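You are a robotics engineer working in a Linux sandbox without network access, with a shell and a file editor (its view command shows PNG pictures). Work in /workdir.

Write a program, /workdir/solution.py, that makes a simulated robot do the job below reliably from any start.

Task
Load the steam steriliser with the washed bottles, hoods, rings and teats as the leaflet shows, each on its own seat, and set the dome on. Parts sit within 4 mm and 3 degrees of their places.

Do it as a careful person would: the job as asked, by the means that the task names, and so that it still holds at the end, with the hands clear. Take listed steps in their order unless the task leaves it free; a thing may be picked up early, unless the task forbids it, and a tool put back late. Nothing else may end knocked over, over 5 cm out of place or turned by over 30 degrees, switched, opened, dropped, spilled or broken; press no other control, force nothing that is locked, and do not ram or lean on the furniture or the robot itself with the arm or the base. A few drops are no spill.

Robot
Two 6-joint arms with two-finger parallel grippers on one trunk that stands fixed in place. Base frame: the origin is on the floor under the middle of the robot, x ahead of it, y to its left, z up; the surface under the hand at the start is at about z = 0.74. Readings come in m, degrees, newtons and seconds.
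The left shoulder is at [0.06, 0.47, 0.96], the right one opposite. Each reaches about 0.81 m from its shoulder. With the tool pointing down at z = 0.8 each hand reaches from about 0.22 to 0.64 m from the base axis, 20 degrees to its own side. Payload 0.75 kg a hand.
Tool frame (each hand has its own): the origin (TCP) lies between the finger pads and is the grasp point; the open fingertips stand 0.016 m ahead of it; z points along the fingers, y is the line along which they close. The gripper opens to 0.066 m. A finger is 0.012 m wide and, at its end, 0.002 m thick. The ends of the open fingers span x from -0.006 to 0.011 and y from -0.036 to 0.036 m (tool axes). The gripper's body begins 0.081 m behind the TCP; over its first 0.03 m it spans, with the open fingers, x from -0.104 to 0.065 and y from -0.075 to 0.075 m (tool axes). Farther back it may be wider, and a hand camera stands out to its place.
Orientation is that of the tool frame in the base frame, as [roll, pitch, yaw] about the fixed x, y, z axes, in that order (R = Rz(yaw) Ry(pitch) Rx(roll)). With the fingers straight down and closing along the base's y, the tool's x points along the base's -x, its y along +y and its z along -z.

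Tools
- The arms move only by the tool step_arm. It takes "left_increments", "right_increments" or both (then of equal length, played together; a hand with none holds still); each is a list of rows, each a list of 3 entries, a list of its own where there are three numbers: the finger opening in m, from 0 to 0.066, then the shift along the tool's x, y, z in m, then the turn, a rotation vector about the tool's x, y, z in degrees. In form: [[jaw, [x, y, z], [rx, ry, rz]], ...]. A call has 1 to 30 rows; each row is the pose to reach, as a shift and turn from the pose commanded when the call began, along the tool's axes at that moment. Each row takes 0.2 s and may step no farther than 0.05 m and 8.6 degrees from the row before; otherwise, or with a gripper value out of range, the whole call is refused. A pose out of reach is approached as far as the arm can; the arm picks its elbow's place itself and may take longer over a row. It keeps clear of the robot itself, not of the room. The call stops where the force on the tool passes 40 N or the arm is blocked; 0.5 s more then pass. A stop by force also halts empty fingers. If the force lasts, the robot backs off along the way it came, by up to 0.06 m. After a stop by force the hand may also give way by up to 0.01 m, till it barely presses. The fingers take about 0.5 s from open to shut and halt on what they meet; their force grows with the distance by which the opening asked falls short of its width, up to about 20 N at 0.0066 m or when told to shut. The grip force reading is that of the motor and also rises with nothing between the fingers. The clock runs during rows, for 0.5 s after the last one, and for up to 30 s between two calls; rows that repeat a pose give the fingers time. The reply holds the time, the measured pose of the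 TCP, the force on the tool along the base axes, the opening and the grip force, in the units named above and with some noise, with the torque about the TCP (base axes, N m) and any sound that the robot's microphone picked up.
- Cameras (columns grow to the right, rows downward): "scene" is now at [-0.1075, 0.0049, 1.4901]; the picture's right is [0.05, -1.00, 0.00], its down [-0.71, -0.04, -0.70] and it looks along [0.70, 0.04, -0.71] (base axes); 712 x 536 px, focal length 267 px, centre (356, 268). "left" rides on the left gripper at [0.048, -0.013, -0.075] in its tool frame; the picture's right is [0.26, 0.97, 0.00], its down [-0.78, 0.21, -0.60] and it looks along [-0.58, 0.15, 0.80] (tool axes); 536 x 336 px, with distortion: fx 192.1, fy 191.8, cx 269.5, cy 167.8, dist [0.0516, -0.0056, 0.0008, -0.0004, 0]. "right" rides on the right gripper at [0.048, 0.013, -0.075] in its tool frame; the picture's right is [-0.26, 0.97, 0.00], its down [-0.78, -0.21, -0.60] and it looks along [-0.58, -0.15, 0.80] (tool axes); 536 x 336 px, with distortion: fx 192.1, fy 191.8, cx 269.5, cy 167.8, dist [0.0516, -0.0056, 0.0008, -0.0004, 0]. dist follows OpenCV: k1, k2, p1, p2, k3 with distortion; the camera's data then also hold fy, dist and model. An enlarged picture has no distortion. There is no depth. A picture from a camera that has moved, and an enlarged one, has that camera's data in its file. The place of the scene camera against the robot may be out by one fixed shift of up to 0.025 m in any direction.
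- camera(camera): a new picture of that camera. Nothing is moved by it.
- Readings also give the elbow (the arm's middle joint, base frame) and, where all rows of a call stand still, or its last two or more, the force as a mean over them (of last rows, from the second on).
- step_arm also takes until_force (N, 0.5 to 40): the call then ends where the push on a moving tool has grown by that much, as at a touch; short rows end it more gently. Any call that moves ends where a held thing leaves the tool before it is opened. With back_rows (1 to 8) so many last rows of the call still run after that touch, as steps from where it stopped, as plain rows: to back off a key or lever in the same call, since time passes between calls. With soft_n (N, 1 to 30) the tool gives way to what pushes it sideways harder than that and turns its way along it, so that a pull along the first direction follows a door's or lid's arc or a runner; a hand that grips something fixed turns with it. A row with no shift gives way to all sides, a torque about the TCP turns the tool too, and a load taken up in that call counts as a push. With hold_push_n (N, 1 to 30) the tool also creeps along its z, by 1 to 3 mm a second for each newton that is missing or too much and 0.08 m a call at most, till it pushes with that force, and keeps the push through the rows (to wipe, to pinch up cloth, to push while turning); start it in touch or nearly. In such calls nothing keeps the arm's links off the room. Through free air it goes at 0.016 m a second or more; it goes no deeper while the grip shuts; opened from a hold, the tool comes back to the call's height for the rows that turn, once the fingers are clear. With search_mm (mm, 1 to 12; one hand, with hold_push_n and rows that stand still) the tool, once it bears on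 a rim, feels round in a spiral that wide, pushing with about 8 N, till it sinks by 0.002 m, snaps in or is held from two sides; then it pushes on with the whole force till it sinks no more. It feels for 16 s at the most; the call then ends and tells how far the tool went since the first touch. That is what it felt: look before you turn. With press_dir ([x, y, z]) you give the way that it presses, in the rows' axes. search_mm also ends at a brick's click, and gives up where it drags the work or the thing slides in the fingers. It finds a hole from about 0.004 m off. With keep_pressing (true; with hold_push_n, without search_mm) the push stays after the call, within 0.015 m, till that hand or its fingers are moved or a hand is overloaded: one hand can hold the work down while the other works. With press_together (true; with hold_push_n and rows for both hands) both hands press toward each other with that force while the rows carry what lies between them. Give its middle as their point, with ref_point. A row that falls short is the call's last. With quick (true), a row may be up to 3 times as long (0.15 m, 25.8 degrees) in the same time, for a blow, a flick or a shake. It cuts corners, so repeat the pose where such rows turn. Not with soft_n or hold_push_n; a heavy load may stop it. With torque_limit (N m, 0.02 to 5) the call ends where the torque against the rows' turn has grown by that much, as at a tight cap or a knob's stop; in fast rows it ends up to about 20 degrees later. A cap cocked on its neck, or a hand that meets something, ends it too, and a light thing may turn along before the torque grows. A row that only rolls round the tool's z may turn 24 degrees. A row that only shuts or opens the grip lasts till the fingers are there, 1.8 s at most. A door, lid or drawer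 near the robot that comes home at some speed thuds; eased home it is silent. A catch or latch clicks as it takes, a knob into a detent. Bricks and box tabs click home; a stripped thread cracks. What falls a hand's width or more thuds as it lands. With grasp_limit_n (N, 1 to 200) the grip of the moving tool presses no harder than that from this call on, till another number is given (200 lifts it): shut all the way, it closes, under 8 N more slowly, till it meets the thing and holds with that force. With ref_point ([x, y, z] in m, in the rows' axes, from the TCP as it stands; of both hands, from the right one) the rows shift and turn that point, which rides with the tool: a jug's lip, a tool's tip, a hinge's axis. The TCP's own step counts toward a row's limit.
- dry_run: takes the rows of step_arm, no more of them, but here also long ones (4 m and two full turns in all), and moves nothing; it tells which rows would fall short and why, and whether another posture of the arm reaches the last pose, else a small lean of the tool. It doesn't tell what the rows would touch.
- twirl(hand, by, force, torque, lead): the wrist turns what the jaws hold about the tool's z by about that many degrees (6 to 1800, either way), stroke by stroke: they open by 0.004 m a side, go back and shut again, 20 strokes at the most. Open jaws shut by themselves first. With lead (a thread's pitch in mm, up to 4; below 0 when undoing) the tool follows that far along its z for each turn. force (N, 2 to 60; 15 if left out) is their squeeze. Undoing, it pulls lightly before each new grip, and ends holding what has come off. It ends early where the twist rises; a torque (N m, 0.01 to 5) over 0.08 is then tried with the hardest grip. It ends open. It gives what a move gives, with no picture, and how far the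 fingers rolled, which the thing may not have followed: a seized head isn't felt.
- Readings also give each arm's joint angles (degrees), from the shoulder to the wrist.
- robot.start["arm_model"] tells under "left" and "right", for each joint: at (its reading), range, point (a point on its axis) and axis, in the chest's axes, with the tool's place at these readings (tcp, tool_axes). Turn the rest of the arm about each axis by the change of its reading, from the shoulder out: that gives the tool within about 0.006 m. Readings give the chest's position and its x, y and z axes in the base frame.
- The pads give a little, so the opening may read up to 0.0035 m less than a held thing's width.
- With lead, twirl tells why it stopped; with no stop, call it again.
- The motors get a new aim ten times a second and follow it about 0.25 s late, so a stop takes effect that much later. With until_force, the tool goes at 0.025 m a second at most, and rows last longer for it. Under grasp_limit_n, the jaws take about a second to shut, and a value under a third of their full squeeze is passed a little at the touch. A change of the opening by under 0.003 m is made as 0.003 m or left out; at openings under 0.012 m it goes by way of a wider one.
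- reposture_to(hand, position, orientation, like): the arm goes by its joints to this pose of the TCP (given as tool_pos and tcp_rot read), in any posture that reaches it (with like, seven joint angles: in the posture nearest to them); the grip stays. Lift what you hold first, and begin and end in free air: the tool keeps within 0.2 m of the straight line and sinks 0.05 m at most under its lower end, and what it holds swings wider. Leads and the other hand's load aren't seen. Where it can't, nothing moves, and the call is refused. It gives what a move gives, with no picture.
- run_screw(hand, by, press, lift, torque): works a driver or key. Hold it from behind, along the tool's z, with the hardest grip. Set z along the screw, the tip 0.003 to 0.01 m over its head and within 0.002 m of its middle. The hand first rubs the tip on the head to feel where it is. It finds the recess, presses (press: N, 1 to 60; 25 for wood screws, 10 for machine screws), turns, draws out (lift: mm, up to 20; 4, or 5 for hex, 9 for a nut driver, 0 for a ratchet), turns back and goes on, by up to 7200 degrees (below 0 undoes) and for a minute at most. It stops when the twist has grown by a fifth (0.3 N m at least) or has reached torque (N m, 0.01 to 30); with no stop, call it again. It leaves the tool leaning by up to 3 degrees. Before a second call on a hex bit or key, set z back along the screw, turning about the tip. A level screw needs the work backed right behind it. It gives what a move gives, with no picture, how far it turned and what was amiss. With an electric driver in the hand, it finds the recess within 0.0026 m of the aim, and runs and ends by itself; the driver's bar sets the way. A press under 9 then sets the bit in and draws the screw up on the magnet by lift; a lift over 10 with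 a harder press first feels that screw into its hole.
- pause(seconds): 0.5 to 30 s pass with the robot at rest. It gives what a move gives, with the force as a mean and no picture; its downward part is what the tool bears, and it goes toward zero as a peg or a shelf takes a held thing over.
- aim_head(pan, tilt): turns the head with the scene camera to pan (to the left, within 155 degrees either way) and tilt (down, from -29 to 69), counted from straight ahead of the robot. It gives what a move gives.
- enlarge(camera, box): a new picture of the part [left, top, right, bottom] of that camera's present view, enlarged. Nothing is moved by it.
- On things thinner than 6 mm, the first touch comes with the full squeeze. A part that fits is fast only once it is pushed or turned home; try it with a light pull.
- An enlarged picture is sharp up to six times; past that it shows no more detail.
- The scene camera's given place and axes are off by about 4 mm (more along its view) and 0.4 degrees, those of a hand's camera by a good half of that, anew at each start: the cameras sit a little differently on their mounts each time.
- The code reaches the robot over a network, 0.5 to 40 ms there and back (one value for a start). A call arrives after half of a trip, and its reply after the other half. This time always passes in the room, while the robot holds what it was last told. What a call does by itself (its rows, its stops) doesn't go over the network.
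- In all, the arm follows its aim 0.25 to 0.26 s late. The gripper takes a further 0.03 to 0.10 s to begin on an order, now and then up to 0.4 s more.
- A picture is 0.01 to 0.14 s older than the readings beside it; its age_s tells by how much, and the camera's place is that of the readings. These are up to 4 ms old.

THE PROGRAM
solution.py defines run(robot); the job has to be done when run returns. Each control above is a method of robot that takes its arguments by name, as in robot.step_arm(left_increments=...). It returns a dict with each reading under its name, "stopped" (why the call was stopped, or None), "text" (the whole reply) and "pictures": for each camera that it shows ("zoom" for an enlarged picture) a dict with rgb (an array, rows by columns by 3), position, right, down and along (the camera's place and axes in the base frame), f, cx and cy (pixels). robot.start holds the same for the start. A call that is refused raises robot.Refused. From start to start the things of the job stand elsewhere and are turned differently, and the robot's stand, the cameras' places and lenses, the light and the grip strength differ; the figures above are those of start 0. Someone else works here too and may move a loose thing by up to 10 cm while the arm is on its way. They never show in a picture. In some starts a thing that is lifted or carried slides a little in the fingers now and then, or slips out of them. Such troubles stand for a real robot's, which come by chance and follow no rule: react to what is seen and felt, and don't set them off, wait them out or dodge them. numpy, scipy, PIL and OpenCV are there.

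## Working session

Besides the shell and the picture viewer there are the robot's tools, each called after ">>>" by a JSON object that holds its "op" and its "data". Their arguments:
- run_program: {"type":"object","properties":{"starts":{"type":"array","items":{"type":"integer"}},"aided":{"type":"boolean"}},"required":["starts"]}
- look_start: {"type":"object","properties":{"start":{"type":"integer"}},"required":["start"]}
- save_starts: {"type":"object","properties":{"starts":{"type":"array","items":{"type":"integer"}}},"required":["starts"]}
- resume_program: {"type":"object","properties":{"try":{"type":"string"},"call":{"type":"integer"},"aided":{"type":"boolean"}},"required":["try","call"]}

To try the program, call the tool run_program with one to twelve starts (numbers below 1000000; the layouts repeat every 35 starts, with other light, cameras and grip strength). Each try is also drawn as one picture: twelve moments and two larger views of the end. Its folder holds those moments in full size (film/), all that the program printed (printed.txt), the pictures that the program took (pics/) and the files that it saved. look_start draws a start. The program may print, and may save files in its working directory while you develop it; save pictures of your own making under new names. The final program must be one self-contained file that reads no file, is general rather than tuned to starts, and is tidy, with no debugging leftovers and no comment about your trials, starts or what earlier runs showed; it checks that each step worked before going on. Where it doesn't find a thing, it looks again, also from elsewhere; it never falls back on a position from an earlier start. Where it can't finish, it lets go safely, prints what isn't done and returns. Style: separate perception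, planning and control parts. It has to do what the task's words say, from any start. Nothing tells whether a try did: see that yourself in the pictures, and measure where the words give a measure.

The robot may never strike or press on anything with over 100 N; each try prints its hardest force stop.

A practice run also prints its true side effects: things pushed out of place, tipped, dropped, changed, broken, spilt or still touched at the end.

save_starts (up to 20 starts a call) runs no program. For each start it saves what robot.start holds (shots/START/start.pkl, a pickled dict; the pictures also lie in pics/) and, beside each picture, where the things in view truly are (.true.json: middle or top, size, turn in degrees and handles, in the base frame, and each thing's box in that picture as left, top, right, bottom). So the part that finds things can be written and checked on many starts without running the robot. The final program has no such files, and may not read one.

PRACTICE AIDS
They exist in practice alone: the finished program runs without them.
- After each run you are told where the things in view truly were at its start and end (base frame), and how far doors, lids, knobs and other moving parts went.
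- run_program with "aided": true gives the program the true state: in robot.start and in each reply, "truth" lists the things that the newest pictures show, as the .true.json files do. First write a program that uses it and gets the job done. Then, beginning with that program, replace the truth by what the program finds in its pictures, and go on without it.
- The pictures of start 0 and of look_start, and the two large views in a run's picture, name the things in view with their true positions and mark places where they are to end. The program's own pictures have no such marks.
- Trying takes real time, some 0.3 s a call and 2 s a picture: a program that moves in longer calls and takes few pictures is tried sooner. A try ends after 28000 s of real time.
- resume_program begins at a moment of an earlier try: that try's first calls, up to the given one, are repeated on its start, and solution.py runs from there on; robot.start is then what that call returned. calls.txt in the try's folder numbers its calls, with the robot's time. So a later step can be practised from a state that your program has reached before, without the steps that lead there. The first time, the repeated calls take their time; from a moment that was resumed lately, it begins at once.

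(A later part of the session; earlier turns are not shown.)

```bash
cd /workdir && cat src/00_head.py src/25_things.py src/27_robot.py
```

```text
"""Load the steam steriliser as its leaflet shows: hoods, bottles, upper rack, rings, teats, dome.

Perception fits the edges of known shapes to the pictures; planning chooses grips and routes by
reach and clearance; control makes up for the joints' friction and for the error of their readings.
Poses are 4 x 4 matrices, lengths are in m (shapes in mm) and angles in degrees.
"""
import contextlib
import copy
import functools
import itertools
import math
from collections import Counter, namedtuple

import cv2
import numpy as np
from scipy.linalg import block_diag
from scipy.spatial.transform import Rotation


# =====================================================================================
# The things of the job (mm, from each thing's foot)
# =====================================================================================

TABLE = 0.74
TABLE_TOP = np.array([-0.22, -0.48, 0.25, 0.52])        # x0, y0, x1, y1 of the part that is in use, from the room's origin
TRAY_FLOOR, TRAY_HALF = 4.0, 157.0
FLOOR = 60.2                    # the steriliser's floor
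FLANGE = FLOOR + 98.0           # the ledge on its post
PADS = [polar(71.43, angle)[:2] for angle in range(0, 360, 90)]
PEGS = [polar(71.43, angle)[:2] for angle in range(45, 360, 90)]
DISCS = [polar(63, angle)[:2] for angle in range(0, 360, 90)]
COLLARS = [polar(65, angle)[:2] for angle in range(45, 360, 90)]

# shape: all edges; mark: the round ones, to search by; bulk: cylinders (x, y, z0, z1, r) to keep clear of;
# radius: of its footprint; period: the turn after which it looks the same (0 if round).
Kind = namedtuple("Kind", "name shape mark bulk radius period count handling")
# width, height: where the fingers take it; squeeze: N; lift: how far it must rise to be free of its seat;
# stages: (height over the seat, sideways tolerance) at which it is lined up on the way down; soft: it gives in a grip;
# depth: how much deeper than usual it goes between the fingers; flattest: the tilt up to which the hand stays clear of it;
# lying: the tilt at which it rests on its side, if it can; rises: how much higher it may be taken in a tight spot.
Handling = namedtuple("Handling", "width height squeeze lift stages soft depth flattest lying rises",
                      defaults=[False, 0, 180, None, ()])


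def make_kind(name, shape, bulk, handling=None, mark=None, period=0, count=4):
    bulk = np.array(bulk, float) * MM
    return Kind(name, shape, mark or shape, bulk, bulk[:, 4].max(), period, count, handling)


def bulk_points(kind):
    """Points over the ends of a thing's cylinders."""
    return np.concatenate([revolve(share * radius, z, 2 * np.pi * spread(2 * np.pi * share * radius, 10 * MM)) + [x, y, 0]
                           for x, y, *ends, radius in kind.bulk for z in ends
                           for share in np.linspace(0, 1, 2 + int(radius / 0.012))])


def leanings(kind):
    """Rotations near which a thing may end after a fall: level, askew, and on its side or head if it can topple."""
    toppled = [(kind.handling.lying, 20), (160, 60), (180, 360)] if kind.handling.lying else []
    return [rot(polar(tilt, way)) for tilt, step in [(0, 360), (22, 60), *toppled] for way in range(0, 360, step)]


def resting(kind, rotation, spot):
    """The pose in which a thing that is turned so rests on a spot."""
    points = bulk_points(kind) @ rotation.T
    return pose(spot - [*points.mean(0)[:2], points[:, 2].min()], rotation)


def tray_kind():
    floor = [(0, 0, 0, TRAY_FLOOR, 1.3 * TRAY_HALF)]
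    lip = [(*(rot([0, 0, turn]) @ [TRAY_HALF, along, 0])[:2], 0, 11, 5)
           for turn in range(0, 360, 90) for along in range(-152, 153, 8)]
    pegs = [(112, y, 0, 34, 6) for y in range(-111, 112, 74)]
    return make_kind("tray", Shape([Block([(158.4, 0), (159.6, 11)], SLATE, 6)]), floor + lip + pegs, period=90, count=1)


def steriliser_kind():
    pad = [(0, 0), (20.38, 0), (20.38, 5.1), (17.3, 8.1), (0, 8.1)]
    peg = [(0, 0), (13.44, 0), (13.44, 7.2), (4.85, 20.5), (3.9, 50), (0, 50)]
    post = [(0, 0), (8.8, 0), (8.8, 85.7), (19.83, 96), (19.83, 98), (0, 98)]
    turned = [([(r, FLOOR + z) for r, z in profile], centre)
              for profile, centres in ((pad, PADS), (peg, PEGS), (post, [(0, 0)])) for centre in centres]
    rim = [Circle(111.97, FLOOR + 8, BRIGHT, spacing=6), Circle(107.07, FLOOR + 8, BRIGHT, (-1, 0), spacing=6)]
    features = [*rim, Block([(6, FLANGE), (6, FLOOR + 120), (3, FLOOR + 125)], GREEN, 1.5),
                *(Circle(20.5 + 10.61 * i, FLOOR, LINE, spacing=6) for i in range(8)),
                *(Lathe(profile, GREEN, centre) for profile, centre in turned)]
    opaque = [*solid([(107.07, FLOOR), (107.07, FLOOR + 8)], hollow=True), *solid([(6, FLANGE), (6, 180)]),
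              *solid([(110, 0), (110, FLOOR - 1)]), *(row for profile, centre in turned for row in solid(profile, centre))]
    bulk = [(0, 0, 0, FLOOR + 8, 116), (0, 0, FLOOR, 185, 8.8), (0, 0, FLOOR, FLANGE, 20),
            *((*centre, FLOOR, FLOOR + 50, 5) for centre in PEGS), *((*centre, FLOOR, FLOOR + 15, 12) for centre in PEGS)]
    mark = Shape([Circle(107.07, FLOOR + 8, WHITE, (-1, 0)), rim[0], Lathe(turned[-1][0], GREEN)])
    return make_kind("steriliser", Shape(features, opaque), bulk, mark=mark, period=90, count=1)


def rack_kind():
    plate = [(0, 0), (90, 0), (90, 4), (0, 4)]
    disc = [(0, 4), (17.9, 4), (17.9, 9), (15.1, 12), (0, 12)]
    collar = [(13, 4), (15.93, 4), (15.93, 9.6), (12, 9.6), (12, 4), (13, 4)]
    features = [Lathe(plate, GREEN, spacing=5), Block([(11.9, 4), (11.9, 45)], DARK), Block([(6.7, 45), (6.7, 45.01)], DARK),
                *(Lathe(disc, WHITE, centre) for centre in DISCS), *(Lathe(collar, WHITE, centre) for centre in COLLARS)]
    opaque = [*solid(plate), *solid([(12, 4), (12, 44)]), *(row for centre in DISCS for row in solid(disc, centre))]
    bulk = [(0, 0, 0, 4, 90), (0, 0, 4, 45, 14), *((*centre, 4, 12, 18) for centre in DISCS),
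            *((*centre, 4, 9.7, 16) for centre in COLLARS)]
    handling = Handling(23.8, 32, 200, 29, [(34, 1.2), (12, 1.0), (2, 2.0)], flattest=56)
    return make_kind("rack", Shape(features, opaque), bulk, handling, Shape(features[:1]), period=90, count=1)


def dome_kind():
    band = [(104, 0), (105.8, 0), (105.8, 14), (102.8, 14), (102.8, 0), (104, 0)]
    knob = [(0, 160), (13.65, 160), (16.7, 184), (15, 187), (0, 187)]
    shape = Shape([Lathe(band, GREEN, spacing=6), Lathe(knob, GREEN, spacing=2)], solid(knob))
    stages = [(160, 3.0), (110, 2.0), (96, 1.2), (52, 1.5), (12, 1.5), (2, 2.5)]
    bulk = [(0, 0, 0, 160, 106), (0, 0, 160, 187, 16.9)]
    return make_kind("dome", shape, bulk, Handling(32, 175, 200, 152, stages, depth=5, flattest=56), count=1)


def hood_kind():
    features = [Circle(24.7, 0, PURPLE, (1, -1), face=(1, 0)), Circle(24.7, 8.8, PURPLE, (-1, 1), face=(1, 0)),
                Circle(24.7, 8.8, LILAC, (1, 1), spacing=6, face=(-1, 0.01)),
                Circle(22.1, 8.8, LILAC, (-1, 0), spacing=6, face=(-1, 0.01))]
    shape = Shape(features, clear=solid([(24.7, 0), (23.5, 30), (14, 47)]))
    return make_kind("hood", shape, [(0, 0, 0, 36, 25), (0, 0, 36, 47, 20)],
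                     Handling(49, 22, 10, 9, [(11, 1.5), (1.5, 2.3)], lying=100), Shape(features[:2]))


def bottle_kind():
    features = [Circle(radius, height, PURPLE, (0, way), face=(1, 0))
                for radius, height, way in ((25.7, 21.9, -1), (26.55, 32.5, 1), (26.55, 82.9, -1), (26.55, 87.7, 1))]
    shape = Shape(features, clear=solid([(17.5, 0), (17.5, 14), (26.5, 27), (26.5, 92)]))
    return make_kind("bottle", shape, [(0, 0, 0, 20, 19), (0, 0, 20, 92, 26.5)],
                     Handling(53, 76, 12, 54, [(58, 3.0), (16, 1.5), (2, 2.0)], lying=90))


def ring_kind():
    profile = [(0, 0), (23.25, 0), (23.25, 11), (21.3, 11), (21.3, 19.5), (20.45, 20.4), (0, 20.4)]
    shape = Shape([Lathe(profile, PURPLE), Circle(13.67, 20.4, BRIGHT, (-1, 0))], solid(profile))
    return make_kind("ring", shape, [(0, 0, 0, 20.4, 23.25)],
                     Handling(46.5, 10, 12, 9, [(11, 1.5), (1.5, 2.3)], lying=103, rises=(4, -4)))


def teat_kind():
    profile = [(0, 3.65), (18.25, 3.65), (18.25, 6.3), (12.2, 6.3), (12.2, 18.4), (11.5, 20), (4.9, 27.5), (4.95, 34.3),
               (5.73, 37.7), (3.7, 41.3), (0, 42)]
    bulk = [(0, 0, 0, 6.3, 18.25), (0, 0, 6.3, 23, 12.2), (0, 0, 23, 42, 6)]
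    return make_kind("teat", Shape([Lathe(profile, AMBER, spacing=2)], solid(profile)), bulk,
                     Handling(24.4, 16, 8, 5, [(6, 0.9), (1, 1.6)], soft=True, flattest=90, lying=110))


TRAY, STERILISER, RACK, DOME = tray_kind(), steriliser_kind(), rack_kind(), dome_kind()
HOOD, BOTTLE, RING, TEAT = hood_kind(), bottle_kind(), ring_kind(), teat_kind()

# The leaflet's steps: what is placed, what carries its seats, where these lie, and the height of its foot.
LEAFLET = [
    (HOOD, STERILISER, PADS, FLOOR),
    (BOTTLE, STERILISER, PEGS, FLOOR),
    (RACK, STERILISER, [(0, 0)], FLANGE),
    (RING, RACK, DISCS, 4.0),
    (TEAT, RACK, COLLARS, 6.0),
    (DOME, STERILISER, [(0, 0)], FLOOR),
]
SEATED = np.array([3.2, 2.5, 3.0, 2.5])     # the most that a thing may miss its seat by, as `miss` tells it


class Thing(Frame):
    """A thing in the room; it rides on a hand while held and on its carrier once seated."""

    def __init__(self, kind, local, parent=None, shape=None):
        super().__init__(local, parent)
        self.kind, self.shape = kind, shape or kind.shape

    def sits_on(self, seat):
        off = inverse(seat) @ self.place
        turn = abs(wrap(bearing(off[:3, 0]), self.kind.period)) if self.kind.period else 0.0
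        return bool(np.all([norm(off[:2, 3]) / MM, abs(off[2, 3]) / MM, tilt_of(off), turn] < SEATED))


class Room(list):
    """The things whose places are known."""

    origin = None       # where the steriliser was first seen (x, y); the furniture is counted from there

    def of_kind(self, kind):
        return [thing for thing in self if thing.kind is kind]

    def ground(self, position):
        """The point of the table, or of the tray's floor, under a position."""
        on_tray = any(np.abs(apply(inverse(tray.place), position)[:2]).max() < TRAY_HALF * MM for tray in self.of_kind(TRAY))
        return np.array([*position[:2], TABLE + on_tray * TRAY_FLOOR * MM])

    def is_taken(self, position, radius):
        return any(norm(position[:2] - thing.position[:2]) < 0.8 * (radius + thing.kind.radius)
                   for thing in self if thing.kind is not TRAY)

    def seats(self, kind):
        """The poses in which things of this kind are to end, each with its carrier."""
        return [(carrier.place @ pose(np.array([*spot, height]) * MM), carrier)
                for placed, carrying, spots, height in LEAFLET if placed is kind
                for carrier in self.of_kind(carrying) for spot in spots]

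    def is_seated(self, thing):
        return any(thing.sits_on(seat) for seat, _ in self.seats(thing.kind))

    def riders(self, carrier):
        return [thing for thing in self if thing.parent is carrier]

    def stack(self, carrier):
        """The carrier and all that moves along with it."""
        return [carrier, *(thing for rider in self.riders(carrier) for thing in self.stack(rider))]

    def relabel(self, thing, place):
        """Describe a thing by another pose in which it looks the same; what rides on it stays where it is."""
        places = {rider: rider.place for rider in self.riders(thing)}
        thing.parent, thing.local = None, place
        for rider in places:
            rider.local = inverse(place) @ places[rider]

    def is_covered(self, thing):
        """Whether the thing is seated under the rack or the dome."""
        steps = [kind for kind, *_ in LEAFLET]
        return self.is_seated(thing) and any(self.is_seated(cover) for kind in (RACK, DOME) for cover in self.of_kind(kind)
                                             if steps.index(kind) > steps.index(thing.kind))

    def is_loose(self, thing):
        return thing.kind.handling is not None and not self.is_seated(thing)

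    def has_fallen(self, thing):
        """Whether a loose thing is toppled, askew, or on top of something."""
        return not thing.sits_on(upright(self.ground(thing.position), bearing(thing.place[:3, 0])))

    def loose(self, kind):
        return list(filter(self.is_loose, self.of_kind(kind)))

    def free_seats(self, kind):
        return [(seat, carrier) for seat, carrier in self.seats(kind)
                if not any(thing.sits_on(seat) for thing in self.of_kind(kind))]

    def undone(self):
        """For each step of the leaflet that is not finished: the kind and how many of it are not seated."""
        counts = [(kind, kind.count - sum(map(self.is_seated, self.of_kind(kind)))) for kind, *_ in LEAFLET]
        return [(kind, count) for kind, count in counts if count]

    def settle(self, thing):
        """Let a thing that was seen on a seat, or upright on the ground, rest level there; a seated one rides along."""
        thing.attach(None)
        yaw = bearing(thing.place[:3, 0])
        ground = upright([*thing.position[:2], TABLE] if thing.kind is TRAY else self.ground(thing.position), yaw)
        for seat, carrier in [(ground, None), *self.seats(thing.kind)]:
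            if thing.sits_on(seat):
                thing.local = upright([*thing.position[:2], seat[2, 3]], yaw)
                thing.attach(carrier)
# =====================================================================================
# The robot: its hand, its joints, and the errors of both
# =====================================================================================

SIDES = ("left", "right")
WIDE_OPEN = 0.066
PAD = np.array([3.5, 0.0, 12.0]) * MM       # where the fingers touch what they hold, in the tool's frame
DOWN = np.diag([-1.0, 1.0, -1.0])
# The hand as stacks of rectangles (z, x0, x1, y0, y1) in mm; a finger's y counts outward from the opening.
FINGER = [(16, -1.6, 8.6, 0, 2.2), (-30, -17.6, 19, 4.4, 21), (-50, -25, 31, 6, 29), (-81, -20, 24, 6, 29)]
HAND_BODY = [
    [(-81, -18, 20, -75, 75), (-104, -20, 22, -75, 75)],
    [(-81, -18, 20, -42, 42), (-104, -34, 36, -42, 42)],
    [(-104, -32, 32, -32, 32), (-230, -32, 32, -32, 32)],
    [(-96, -108, -30, -23, 23), (-145, -113, -30, -23, 23)],
]
HAND_CAMERA = [(-68, 46, 60, 5, 23), (-80, 42, 66, 4, 25), (-100, 30, 58, 4, 25)]      # mirrored on the left hand
# The deck on which the arms stand overhangs the table. It is described as a disc so wide that its edge is straight.
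DECK_EDGE, DECK_UNDERSIDE, DECK_TOP, DECK_RADIUS = 0.18, 0.78, 0.82, 200.0
DECK = np.array([[DECK_EDGE - DECK_RADIUS, 0, DECK_UNDERSIDE, DECK_TOP, DECK_RADIUS, DECK_RADIUS, 0]])


def tool_axes(yaw, tilt):
    """Fingers down, closing level, and pointing by `tilt` toward the bearing `yaw`."""
    return rot([0, 0, yaw]) @ rot([0, -tilt, 0]) @ DOWN


def tool_yaw(place):
    return bearing(place[:3, 1]) - 90


def prisms(stack):
    corners = [[(x, y, z) for x in (x0, x1) for y in (y0, y1)] for z, x0, x1, y0, y1 in stack]
    return [np.array([lower, upper], float) * MM for lower, upper in zip(corners, corners[1:])]


def finger_prisms(opening):
    return [(prism + [0, opening / 2, 0]) * [1, side, 1] for prism in prisms(FINGER) for side in (-1, 1)]


def hand_prisms(side, opening):
    camera = [prism * [1, -1 if side == "left" else 1, 1] for prism in prisms(HAND_CAMERA)]
    return finger_prisms(opening) + camera + [prism for stack in HAND_BODY for prism in prisms(stack)]


@functools.lru_cache(maxsize=None)
def hand_points(side, opening, spacing=10 * MM):
    """Points over the surface of the hand."""
    points = []
    for prism in hand_prisms(side, opening):
        corners = prism.reshape(2, 2, 2, 3)
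        counts = [2 + int(np.abs(np.diff(corners, axis=axis)).max() / spacing) for axis in range(3)]
        shares = np.stack(np.meshgrid(*(np.linspace(0, 1, count) for count in counts)), -1).reshape(-1, 3)
        shares = shares[np.any(shares % 1 == 0, 1)]
        weights = np.stack([1 - shares, shares], -1)
        points.append(np.einsum("ni,nj,nk,ijkc->nc", weights[:, 0], weights[:, 1], weights[:, 2], corners))
    return np.concatenate(points)


def fingertip_shape(opening):
    """The edges of the fingers' ends as the hand's own camera sees them."""
    edges = [((-17.6, 4.35, -30), (-1.6, 0, 15), (-1, 0, 0)), ((-0.6, 0, 16), (7.6, 0, 15.9), (0, 0, 1)),
             ((8.6, 2.2, 15), (13.8, 12.6, -10), (1, 0.5, 0.3))]
    out = np.array([[0, 1, 0], [0, 1, 0], [0, 0, 0]]) * opening / 2 / MM
    return Shape([Wire([(np.array(edge) + out) * [1, side, 1] for edge in edges for side in (-1, 1)], DARK)])


class Chain:
    """The joints of one arm: turret, shoulder, elbow, forearm roll, wrist pitch and wrist roll."""

    OFFSETS = np.array([[0, 0, 0], [0, 0, 0], [0.0595, 0, 0.3], [0, 0, 0.2], [0, 0, 0.1], [0, 0, 0.1047]])
    HAND, UPPER, FORE = 0.1997, math.hypot(0.0595, 0.3), 0.3
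    MASSES = [(1, (0.02, 0, 0.2), 0.8), (2, (0, 0, 0.1), 0.33), (3, (0, 0, 0.06), 0.41), (4, (0, 0, 0.04), 0.12),
              (5, (-0.015, 0, -0.015), 0.55)]
    USUAL_TORQUES = np.array([1.0, 6.0, 3.0, 0.5, 0.5, 0.1])

    def __init__(self, side, start):
        model, used = start["arm_model"][side], [0, 1, 3, 4, 5, 6]
        self.shoulder = np.array(model["point"][1]) + start["chest position"]
        self.limits = np.array(model["range"], float)[used]
        self.sign = math.copysign(1, model["axis"][0][2])
        self.axes = np.array([[0, 0, self.sign], [0, 1, 0], [0, 1, 0], [0, 0, self.sign], [0, 1, 0], [0, 0, self.sign]])

    def links(self, joints):
        """The poses of the six links and of the tool."""
        links = [pose(self.shoulder)]
        for offset, axis, angle in zip(self.OFFSETS, self.axes, joints):
            links.append(links[-1] @ pose(offset, rot(axis * angle)))
        return np.array(links[1:] + [links[-1] @ pose([0, 0, self.HAND - self.OFFSETS[-1, 2]])])

    def stretch(self, place):
        """Distance from the shoulder to the wrist."""
        return norm(place[:3, 3] - self.HAND * place[:3, 2] - self.shoulder)

    def joints(self, place):
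        """Joint angles for a pose of the tool, elbow up; a pose out of reach gives a straight arm."""
        wrist = place[:3, 3] - self.HAND * place[:3, 2] - self.shoulder
        bend = math.acos(np.clip((wrist @ wrist - self.UPPER**2 - self.FORE**2) / (2 * self.UPPER * self.FORE), -1, 1))
        lean = (math.atan2(math.hypot(*wrist[:2]), wrist[2])
                - math.atan2(self.FORE * math.sin(bend), self.UPPER + self.FORE * math.cos(bend)))
        crank = math.atan2(self.OFFSETS[2, 0], self.OFFSETS[2, 2])
        rest = (rot([0, 0, bearing(wrist)]) @ rot([0, math.degrees(lean + bend), 0])).T @ place[:3, :3]
        return np.degrees([self.sign * math.atan2(wrist[1], wrist[0]), lean - crank, bend + crank,
                           self.sign * math.atan2(rest[1, 2], rest[0, 2]), math.acos(np.clip(rest[2, 2], -1, 1)),
                           self.sign * math.atan2(rest[2, 1], -rest[2, 0])])

    @staticmethod
    def cramped(joints, slack=0.0):
        """Whether the wrist is so straight, or so far bent back, that the forearm would have to whirl."""
        return joints[4] < 13 + slack or abs(joints[3]) > 128 - slack

    def joint_axes(self, links):
        return np.einsum("jab,jb->ja", links[:6, :3, :3], self.axes)

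    def loads(self, links):
        """Gravity's torque on each joint, as a share of what is usual for that joint."""
        moments = np.zeros((6, 3))
        for link, centre, mass in self.MASSES:
            moments[:link + 1] += 9.81 * mass * (apply(links[link], centre) - links[:link + 1, :3, 3])
        axes = self.joint_axes(links)
        return (moments[:, 0] * axes[:, 1] - moments[:, 1] * axes[:, 0]) / self.USUAL_TORQUES


class Calibration:
    """Kalman filter for how far the hand truly lies from where the motors read it.

    Its unknowns have unit variance: a small shift and turn of every link, an offset, a sag and a wobble of
    every joint, and a rest that holds only near the posture in which it was seen.
    """

    BASE, LINK, REST = doubt(15, 15, 0.4, 0.5), doubt(1.5, 1.5, 0.3, 0.3), doubt(1.0, 1.0, 0.2, 0.2)
    OFFSET, SAG, WOBBLE = 2.0, np.array([0, 1.0, 1.0, 1.0, 1.0, 0.3]), 0.7
    REST_FADES_OVER = 40.0

    def __init__(self, chain):
        self.chain = chain
        self.seen_at = np.zeros(6)
        size = self.slopes(self.seen_at).shape[1]
        self.mean, self.covariance, self.lost = np.zeros(size), np.eye(size), True

    def slopes(self, joints):
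        """The twist of the tool that each unknown causes."""
        links = self.chain.links(joints)
        frames = np.r_[[pose(self.chain.shoulder)], links]
        levers = np.radians(links[-1, :3, 3] - frames[:, :3, 3])
        spatial = np.zeros((len(frames), 6, 6))
        spatial[:, :3, :3] = spatial[:, 3:, 3:] = frames[:, :3, :3]
        spatial[:, :3, 3:] = np.cross(frames[:, :3, :3], levers[:, :, None], axis=1)
        turns = np.einsum("jab,jb->aj", spatial[1:7, :, 3:], self.chain.axes)
        gains = (self.OFFSET, self.SAG * self.chain.loads(links),
                 self.WOBBLE * np.sin(np.radians(joints)), self.WOBBLE * np.cos(np.radians(joints)))
        return np.hstack([spatial[0] @ self.BASE, *(spatial[1:] @ self.LINK), *(turns * gain for gain in gains), self.REST])

    def belief(self, joints):
        """Mean and covariance of the unknowns in this posture."""
        keep = np.ones(len(self.mean))
        keep[-6:] = 0.98 * math.exp(-norm(joints - self.seen_at) / self.REST_FADES_OVER)
        return self.mean * keep, self.covariance * np.outer(keep, keep) + np.diag(1 - keep**2)

    def error(self, joints):
        return self.slopes(joints) @ self.belief(joints)[0]

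    def doubt(self, joints):
        slopes = self.slopes(joints)
        return np.linalg.cholesky(slopes @ self.belief(joints)[1] @ slopes.T)

    def learn(self, joints, fit):
        """Take in a fit of the tool's pose that was made with doubt(joints) as its unknowns."""
        mean, covariance = self.belief(joints)
        gain = covariance @ np.linalg.solve(self.doubt(joints), self.slopes(joints)).T
        self.mean = mean + gain @ fit.change
        self.covariance = covariance - gain @ (np.eye(6) - fit.covariance) @ gain.T
        self.seen_at, self.lost = joints, False


class Friction:
    """Kalman filters for how far each joint comes to rest from its command, by load and way of travel."""

    FIRST_GUESS = [[0, 0, -0.15, 0], [0, 0.6, -0.2, -0.4], [0, 0, -0.2, -0.2],
                   [0, 0.3, -0.25, 0], [0, -0.6, -0.25, 0], [0, 0, -0.3, 0]]
    SPREADS = np.array([0.5, 0.5, 0.15, 0.2])
    SCATTER = np.array([0.06, 0.15, 0.2, 0.2, 0.2, 0.2])

    def __init__(self):
        self.mean = np.array(self.FIRST_GUESS, float)
        self.covariance = np.tile(np.diag(self.SPREADS**2), (6, 1, 1))

    @staticmethod
    def features(loads, ways):
        return np.stack([np.ones(6), loads, ways, ways * np.abs(loads)], 1)

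    def lag(self, loads, ways):
        return np.sum(self.mean * self.features(loads, ways), 1)

    def learn(self, loads, ways, lag, travel):
        for j, features in enumerate(self.features(loads, ways)):
            drift = self.SCATTER[j] * (0.5 + min(travel / 20, 1.0))
            self.covariance[j] += np.diag([drift, 0.1 * drift, 0.2 * drift, 0]) ** 2
            if ways[j]:
                gain = self.covariance[j] @ features / (features @ self.covariance[j] @ features + self.SCATTER[j] ** 2)
                self.mean[j] += gain * (lag[j] - self.mean[j] @ features)
                self.covariance[j] -= np.outer(gain, features @ self.covariance[j])
```

```bash
cd /workdir && cat src/40_seeing.py
```

```text
# =====================================================================================
# Perception: what the cameras tell about the room and the hands
# =====================================================================================

WORKSPACE = (0.15, -0.52, 0.80, 0.72)       # x0, y0, x1, y1 of the table top that is searched
ENLARGEMENT = 4
FEW_POINTS = 20     # with fewer edge points in view, a picture tells nothing about a thing
GAZES = [(0, 50), (15, 42), (-15, 42)]      # pans and tilts of the head that are tried if the steriliser is not seen


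def turns_of(kind):
    """The turns from which fits must start to find a thing that is turned anyhow."""
    return range(-kind.period // 2, max(kind.period // 2, 1), 15)


def standing_doubt(thing, shift):
    """How a thing at rest may be off."""
    askew = tilt_of(thing.place) > 2
    return doubt(shift, 2 if askew else 0.8, 3 * askew, 0.7 * shift if thing.kind.period or askew else 0)


def grip_doubt(thing, slide):
    """How a held thing may be off, in the tool's axes: it slides and turns most readily between the pads."""
    sideways, twist = (0.7 + 0.1 * slide) * MM, 0.8 + 0.4 * slide
    twists = about(PAD - thing.local[:3, 3], np.diag([slide * MM, sideways, slide * MM, twist, 1.5 * slide, twist]))
    return block_diag(twists, 0.03) if thing.kind.handling.soft else twists


class Eyes:
    """Keeps the room, and the hands' calibrations, in step with the pictures."""

    def __init__(self, robot, arms, room):
        self.robot, self.arms, self.room = robot, arms, room
        self.overview = robot.start["pictures"]["scene"]
        self.scene_camera = Frame(camera_pose(self.overview))
        self.gazes, self.dice = itertools.cycle(GAZES), np.random.default_rng(0)
        self.strays, self.rechecked = set(), set()
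        for arm in arms:
            self.see_mount(arm, Picture(robot.start["pictures"][arm.side], arm.camera))

    @staticmethod
    def see_mount(arm, picture):
        """Find how a camera sits on its hand, from the first picture that shows both fingertips clearly."""
        if not arm.mount_known and arm.held is None:
            fingers = Thing(None, np.eye(4), arm.tool, fingertip_shape(arm.opening))
            unknowns = np.kron(np.eye(2), arm.camera.local[:3, :3]) @ doubt(1.3, 2.6, 0.15, 0.15)
            fit = locate(arm.camera, unknowns, [picture], [fingers], [])
            if support(fit) > 0.85:
                arm.camera.local, arm.mount_known = fit.local, True

    def turn_head(self):
        correction = self.scene_camera.local @ inverse(camera_pose(self.overview))
        pan, tilt = next(self.gazes)
        self.robot.aim_head(pan=pan, tilt=tilt)
        self.overview = self.robot.camera(camera="scene")["pictures"]["scene"]
        self.scene_camera.local = correction @ camera_pose(self.overview)

    def scene_picture(self, points):
        """Enlarged scene pictures round the points, joined into one, with the arms left out."""
        whole = Picture(self.overview, self.scene_camera)
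        pixels = np.clip(whole.project(apply(inverse(self.scene_camera.place), points)), 0, whole.size)
        tile = whole.size // ENLARGEMENT
        counts = np.clip(np.ceil(np.ptp(pixels, axis=0) / tile), 1, ENLARGEMENT).astype(int)
        corner = np.clip((pixels.min(0) + pixels.max(0) - counts * tile) / 2, 0, whole.size - counts * tile).astype(int)
        tiles = [[self.robot.enlarge(camera="scene", box=[int(edge) for edge in (*start, *(start + tile))])["pictures"]["zoom"]
                  for start in (corner + tile * [column, row] for column in range(counts[0]))] for row in range(counts[1])]
        joined = np.vstack([np.hstack([data["rgb"] for data in row]) for row in tiles])
        picture = Picture({**tiles[0][0], "rgb": joined}, self.scene_camera)
        box = 45 * MM * np.array(list(itertools.product((-1, 1), repeat=3)))
        for arm in self.arms:
            for prism in hand_prisms(arm.side, arm.opening):
                picture.cover(apply(arm.tool.place, prism.reshape(-1, 3)))
            joints = arm.chain.links(arm.joints)[[1, 2, 4], :3, 3]
            for one, other in zip(joints, joints[1:]):
                picture.cover(np.r_[one + box, other + box])
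        return picture

    def close_up(self, thing):
        return self.scene_picture([apply(thing.place, thing.shape.middle)])

    def hand_picture(self, arm):
        data = self.robot.camera(camera=arm.side)["pictures"][arm.side]
        picture = Picture(data, arm.camera)
        self.see_mount(arm, picture)
        for prism in finger_prisms(arm.opening):
            picture.cover(apply(arm.tool.place, prism.reshape(-1, 3)))
        return picture

    def orient(self, arm, picture, landmarks):
        """Find where the hand truly is from things whose places are known; tells whether that worked."""
        unknowns = arm.calibration.doubt(arm.joints)
        starts = [None, *self.dice.normal(size=(12 if arm.calibration.lost else 0, 6))]
        fit = max((locate(arm.tool, unknowns, [picture], landmarks, self.room, start) for start in starts),
                  key=lambda fit: support(fit) - 0.005 * norm(fit.change) ** 2)
        trusted = support(fit) > 0.45 and sum(fit.found.values()) >= 25 and norm(fit.change) < 7
        if trusted:
            arm.calibration.learn(arm.joints, fit)
            arm.set_reading(arm.reading)
        return trusted

    def note_strays(self, arm, picture):
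        """Note the loose things near a hand that its picture should show and does not; each counts once."""
        for thing in filter(self.room.is_loose, set(self.room) - self.rechecked - {arm.held}):
            if norm(thing.position - arm.tool.position) < 0.25 and not self.room.has_fallen(thing):
                outline = Outline(picture, thing, self.room)
                if len(outline) >= FEW_POINTS and np.mean(outline.match(4)[1] > 0.4) < 0.2:
                    self.strays.add(thing)

    def look(self, arm, unsure=None):
        """Take a hand picture and orient the hand by all that stands still, but for one thing."""
        picture = self.hand_picture(arm)
        if self.orient(arm, picture, [thing for thing in self.room if thing not in (unsure, arm.held)]):
            self.note_strays(arm, picture)
        return picture

    def fit(self, thing, unknowns, *pictures):
        """Fit a thing, as one body with what is seen to ride on it."""
        riders = [rider for rider in self.room.riders(thing) if rider.kind.count > 1 and not self.room.is_covered(rider)]
        return locate(thing, unknowns, pictures, [thing, *riders], self.room)

    def refit(self, thing, picture, unknowns):
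        """Correct a thing's place from a picture; tells whether it was seen."""
        fit = self.fit(thing, unknowns, picture)
        seen = support(fit) > 0.4 and norm(fit.change) < 5
        if seen:
            thing.local = fit.local
        return seen

    def see_in_hand(self, arm, picture):
        """Correct the place of a held thing: near where it was gripped, unless the picture clearly shows that it slid."""
        thing = arm.held
        thing.local = arm.grip
        firm, slid = (self.fit(thing, grip_doubt(thing, slide), picture) for slide in (0.7, 6))
        fit = slid if support(slid) > support(firm) + 0.15 or norm(firm.change) > 3.5 else firm
        seen = support(fit) > 0.4
        if seen:
            thing.local = fit.local
        if thing.kind is DOME:      # its rim hangs too far below the hand's own camera
            seen = self.refit(thing, self.close_up(thing), about(PAD - thing.local[:3, 3], doubt(0.3, 0.3, 2, 2)))
        if fit is slid or thing.kind is DOME:
            arm.grip = thing.local
        return seen

    def see_at_rest(self, thing, *pictures):
        """The fit of a thing that rests on something: level, unless the pictures clearly show it askew."""
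        yaw = 2 if thing.kind.period or tilt_of(thing.place) > 45 else 0
        wide = doubt(4, 4, 6, yaw) if thing.kind.handling else doubt(4, yaw=yaw)
        level, askew = (self.fit(thing, unknowns, *pictures) for unknowns in (doubt(1.5, 0.7, 0.5, yaw), wide))
        leaning = miss(askew.local, thing.local)[2] > 4 * askew.spread[3:5].max()
        return askew if support(askew) > support(level) + (0.05 if leaning else 0.17) else level

    def confirm(self, thing, picture):
        """Follow a shift of a thing; False where the picture has a free view of its place and does not show it."""
        fit = self.see_at_rest(thing, picture)
        if support(fit) > 0.6 and fit.expected[thing] >= 30:
            thing.local = fit.local
            self.room.settle(thing)
        return fit.expected[thing] < FEW_POINTS or support(fit) > (0.25 if self.room.is_seated(thing) else 0.45)

    def missing(self, kind):
        return kind.count - len(self.room.of_kind(kind))

    def try_places(self, thing, picture, places, unknowns):
        """Move a thing to that one of the places where it fits the picture best; tells that fit."""
        fits = []
        for thing.local in places:
            fits.append(locate(thing, unknowns, [picture], self.room.stack(thing), self.room))
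        best = max(fits, key=support)
        thing.local = best.local
        return best

    def catch_up(self, carrier, picture):
        """If a carrier has gone, move it, with all that rides on it, to where the picture shows it best."""
        home = carrier.local
        if support(self.try_places(carrier, picture, [home], doubt(1.5, yaw=2))) < 0.65:
            spots = [home, *(place for _, place in scan(picture, carrier.kind, WORKSPACE, TABLE)[:4])]
            places = [upright(spot[:3, 3], bearing(home[:3, 0]) + turn) for spot in spots for turn in turns_of(carrier.kind)]
            self.try_places(carrier, picture, [home, *places], doubt(3, yaw=5))

    def take_in(self, kind, picture, places, unknowns, least=0.55):
        """Add a thing if it fits the picture well at one of the places."""
        thing = Thing(kind, None)
        fit = self.try_places(thing, picture, places, unknowns)
        if support(fit) > least and fit.found[thing] >= FEW_POINTS:
            self.room.append(thing)
            self.room.settle(thing)

    def unexplained(self, picture):
        """A copy of a picture, tied to where it was taken, that leaves out the edges of the known small things."""
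        rest = copy.copy(picture)
        rest.camera, rest.covered = Frame(picture.camera.place), picture.covered.copy()
        for thing in [thing for thing in self.room if thing.kind.count > 1]:
            for pixel in np.rint(Outline(picture, thing, self.room).pixels).astype(int).tolist():
                cv2.circle(rest.covered, pixel, 4, 1, -1)
        return rest

    def find(self, kind, picture):
        """Add the missing things of a kind that the picture shows upright, on free ground or on their seats."""
        if not self.missing(kind):
            return
        picture, unknowns = self.unexplained(picture), doubt(3, 12 * (self.room.origin is None), 0, 5 if kind.period else 0)
        for seat, _ in self.room.free_seats(kind):
            if self.missing(kind):
                self.take_in(kind, picture, [seat], unknowns / 2)
        for _, place in scan(picture, kind, WORKSPACE, TABLE + 2 * MM)[:4 * self.missing(kind) + 8]:
            spot = self.room.ground(place[:3, 3])
            if self.missing(kind) and not self.room.is_taken(spot, kind.radius):
                self.take_in(kind, picture, [upright(spot, yaw) for yaw in turns_of(kind)], unknowns)

    def fit_fallen(self, kind, places, *pictures):
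        """The best fit of a thing that may lie anyhow near one of the places."""
        def fit_from(place):
            thing = Thing(kind, place)
            return locate(thing, about(place[:3, :3] @ kind.shape.middle, doubt(5, 5, 10, 10)), pictures, [thing], self.room)

        return max(map(fit_from, places), key=credit)

    def suspect(self, kind, picture):
        """What looks in the picture like a fallen thing of this kind, on the ground or among its seats; or None."""
        levels = [(TABLE_TOP + np.tile(self.room.origin, 2), TABLE + 2 * MM)]
        for seat, carrier in self.room.seats(kind)[:1]:
            levels.append((np.r_[carrier.position[:2] - 0.12, carrier.position[:2] + 0.12], seat[2, 3] + 4 * MM))
        peaks = [peak for rotation, (region, level) in itertools.product(leanings(kind), levels)
                 for peak in scan(picture, kind, region, resting(kind, rotation, level * UP)[2, 3], rotation, 1.5)[:3]]
        places = [place for _, place in sorted(peaks, key=lambda peak: -peak[0])[:24]]
        fit = places and self.fit_fallen(kind, places, picture)
        return Thing(kind, fit.local) if fit and credit(fit) > 0.3 else None

    def bear_out(self, suspect, far, near):
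        """Add a suspect, in the pose that fits both pictures best, if the near one shows it, too."""
        near, middle = self.unexplained(near), suspect.shape.middle
        places = [pose(apply(suspect.place, middle) - rotation @ middle, rotation) for rotation in leanings(suspect.kind)]
        fit = self.fit_fallen(suspect.kind, [suspect.place, *places], far, near)
        if credit(fit) > 0.45 and credit(self.fit_fallen(suspect.kind, [fit.local], near)) > 0.3:
            self.room.append(Thing(suspect.kind, fit.local))
            self.room.settle(self.room[-1])

    def find_tray(self, picture):
        peaks = [peak for yaw in range(-40, 41, 8) for peak in scan(picture, TRAY, WORKSPACE, TABLE, rot([0, 0, yaw]), 4)]
        if peaks:
            self.take_in(TRAY, picture, [max(peaks, key=lambda peak: peak[0])[1]], doubt(8, yaw=4), 0.35)

    def level_scene_camera(self, steriliser, picture):
        """Move the scene camera's frame so that the steriliser stands upright on the table."""
        self.refit(steriliser, picture, doubt(12, 12, 0.5, 2))
        standing = upright([*steriliser.position[:2], TABLE], bearing(steriliser.place[:3, 0]))
        self.scene_camera.local = standing @ inverse(steriliser.place) @ self.scene_camera.local
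        steriliser.local, self.room.origin = standing, standing[:2, 3]

    def survey(self):
        """Take, and tell, a picture of the whole table: forget the things that have gone, and find those that are missing."""
        x0, y0, x1, y1 = WORKSPACE
        picture = self.scene_picture([(x, y, z) for x in (x0, x1) for y in (y0, y1) for z in (TABLE, TABLE + 0.1)])
        self.strays, self.rechecked = set(), self.rechecked | self.strays
        for steriliser in self.room.of_kind(STERILISER):
            self.catch_up(steriliser, picture)
        held = [arm.held for arm in self.arms]
        for thing in [thing for thing in self.room if thing not in held]:
            if not (self.room.is_covered(thing) or self.confirm(thing, picture)):
                self.room.remove(thing)
        self.find(STERILISER, picture)
        if self.missing(STERILISER):
            self.turn_head()
            raise Setback("the steriliser is not to be seen")
        if self.room.origin is None:
            self.level_scene_camera(self.room[0], picture)
        if self.missing(TRAY):
            self.find_tray(picture)
        for kind in (DOME, RACK, RING, TEAT, BOTTLE, HOOD):
            self.find(kind, picture)
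        return picture
```

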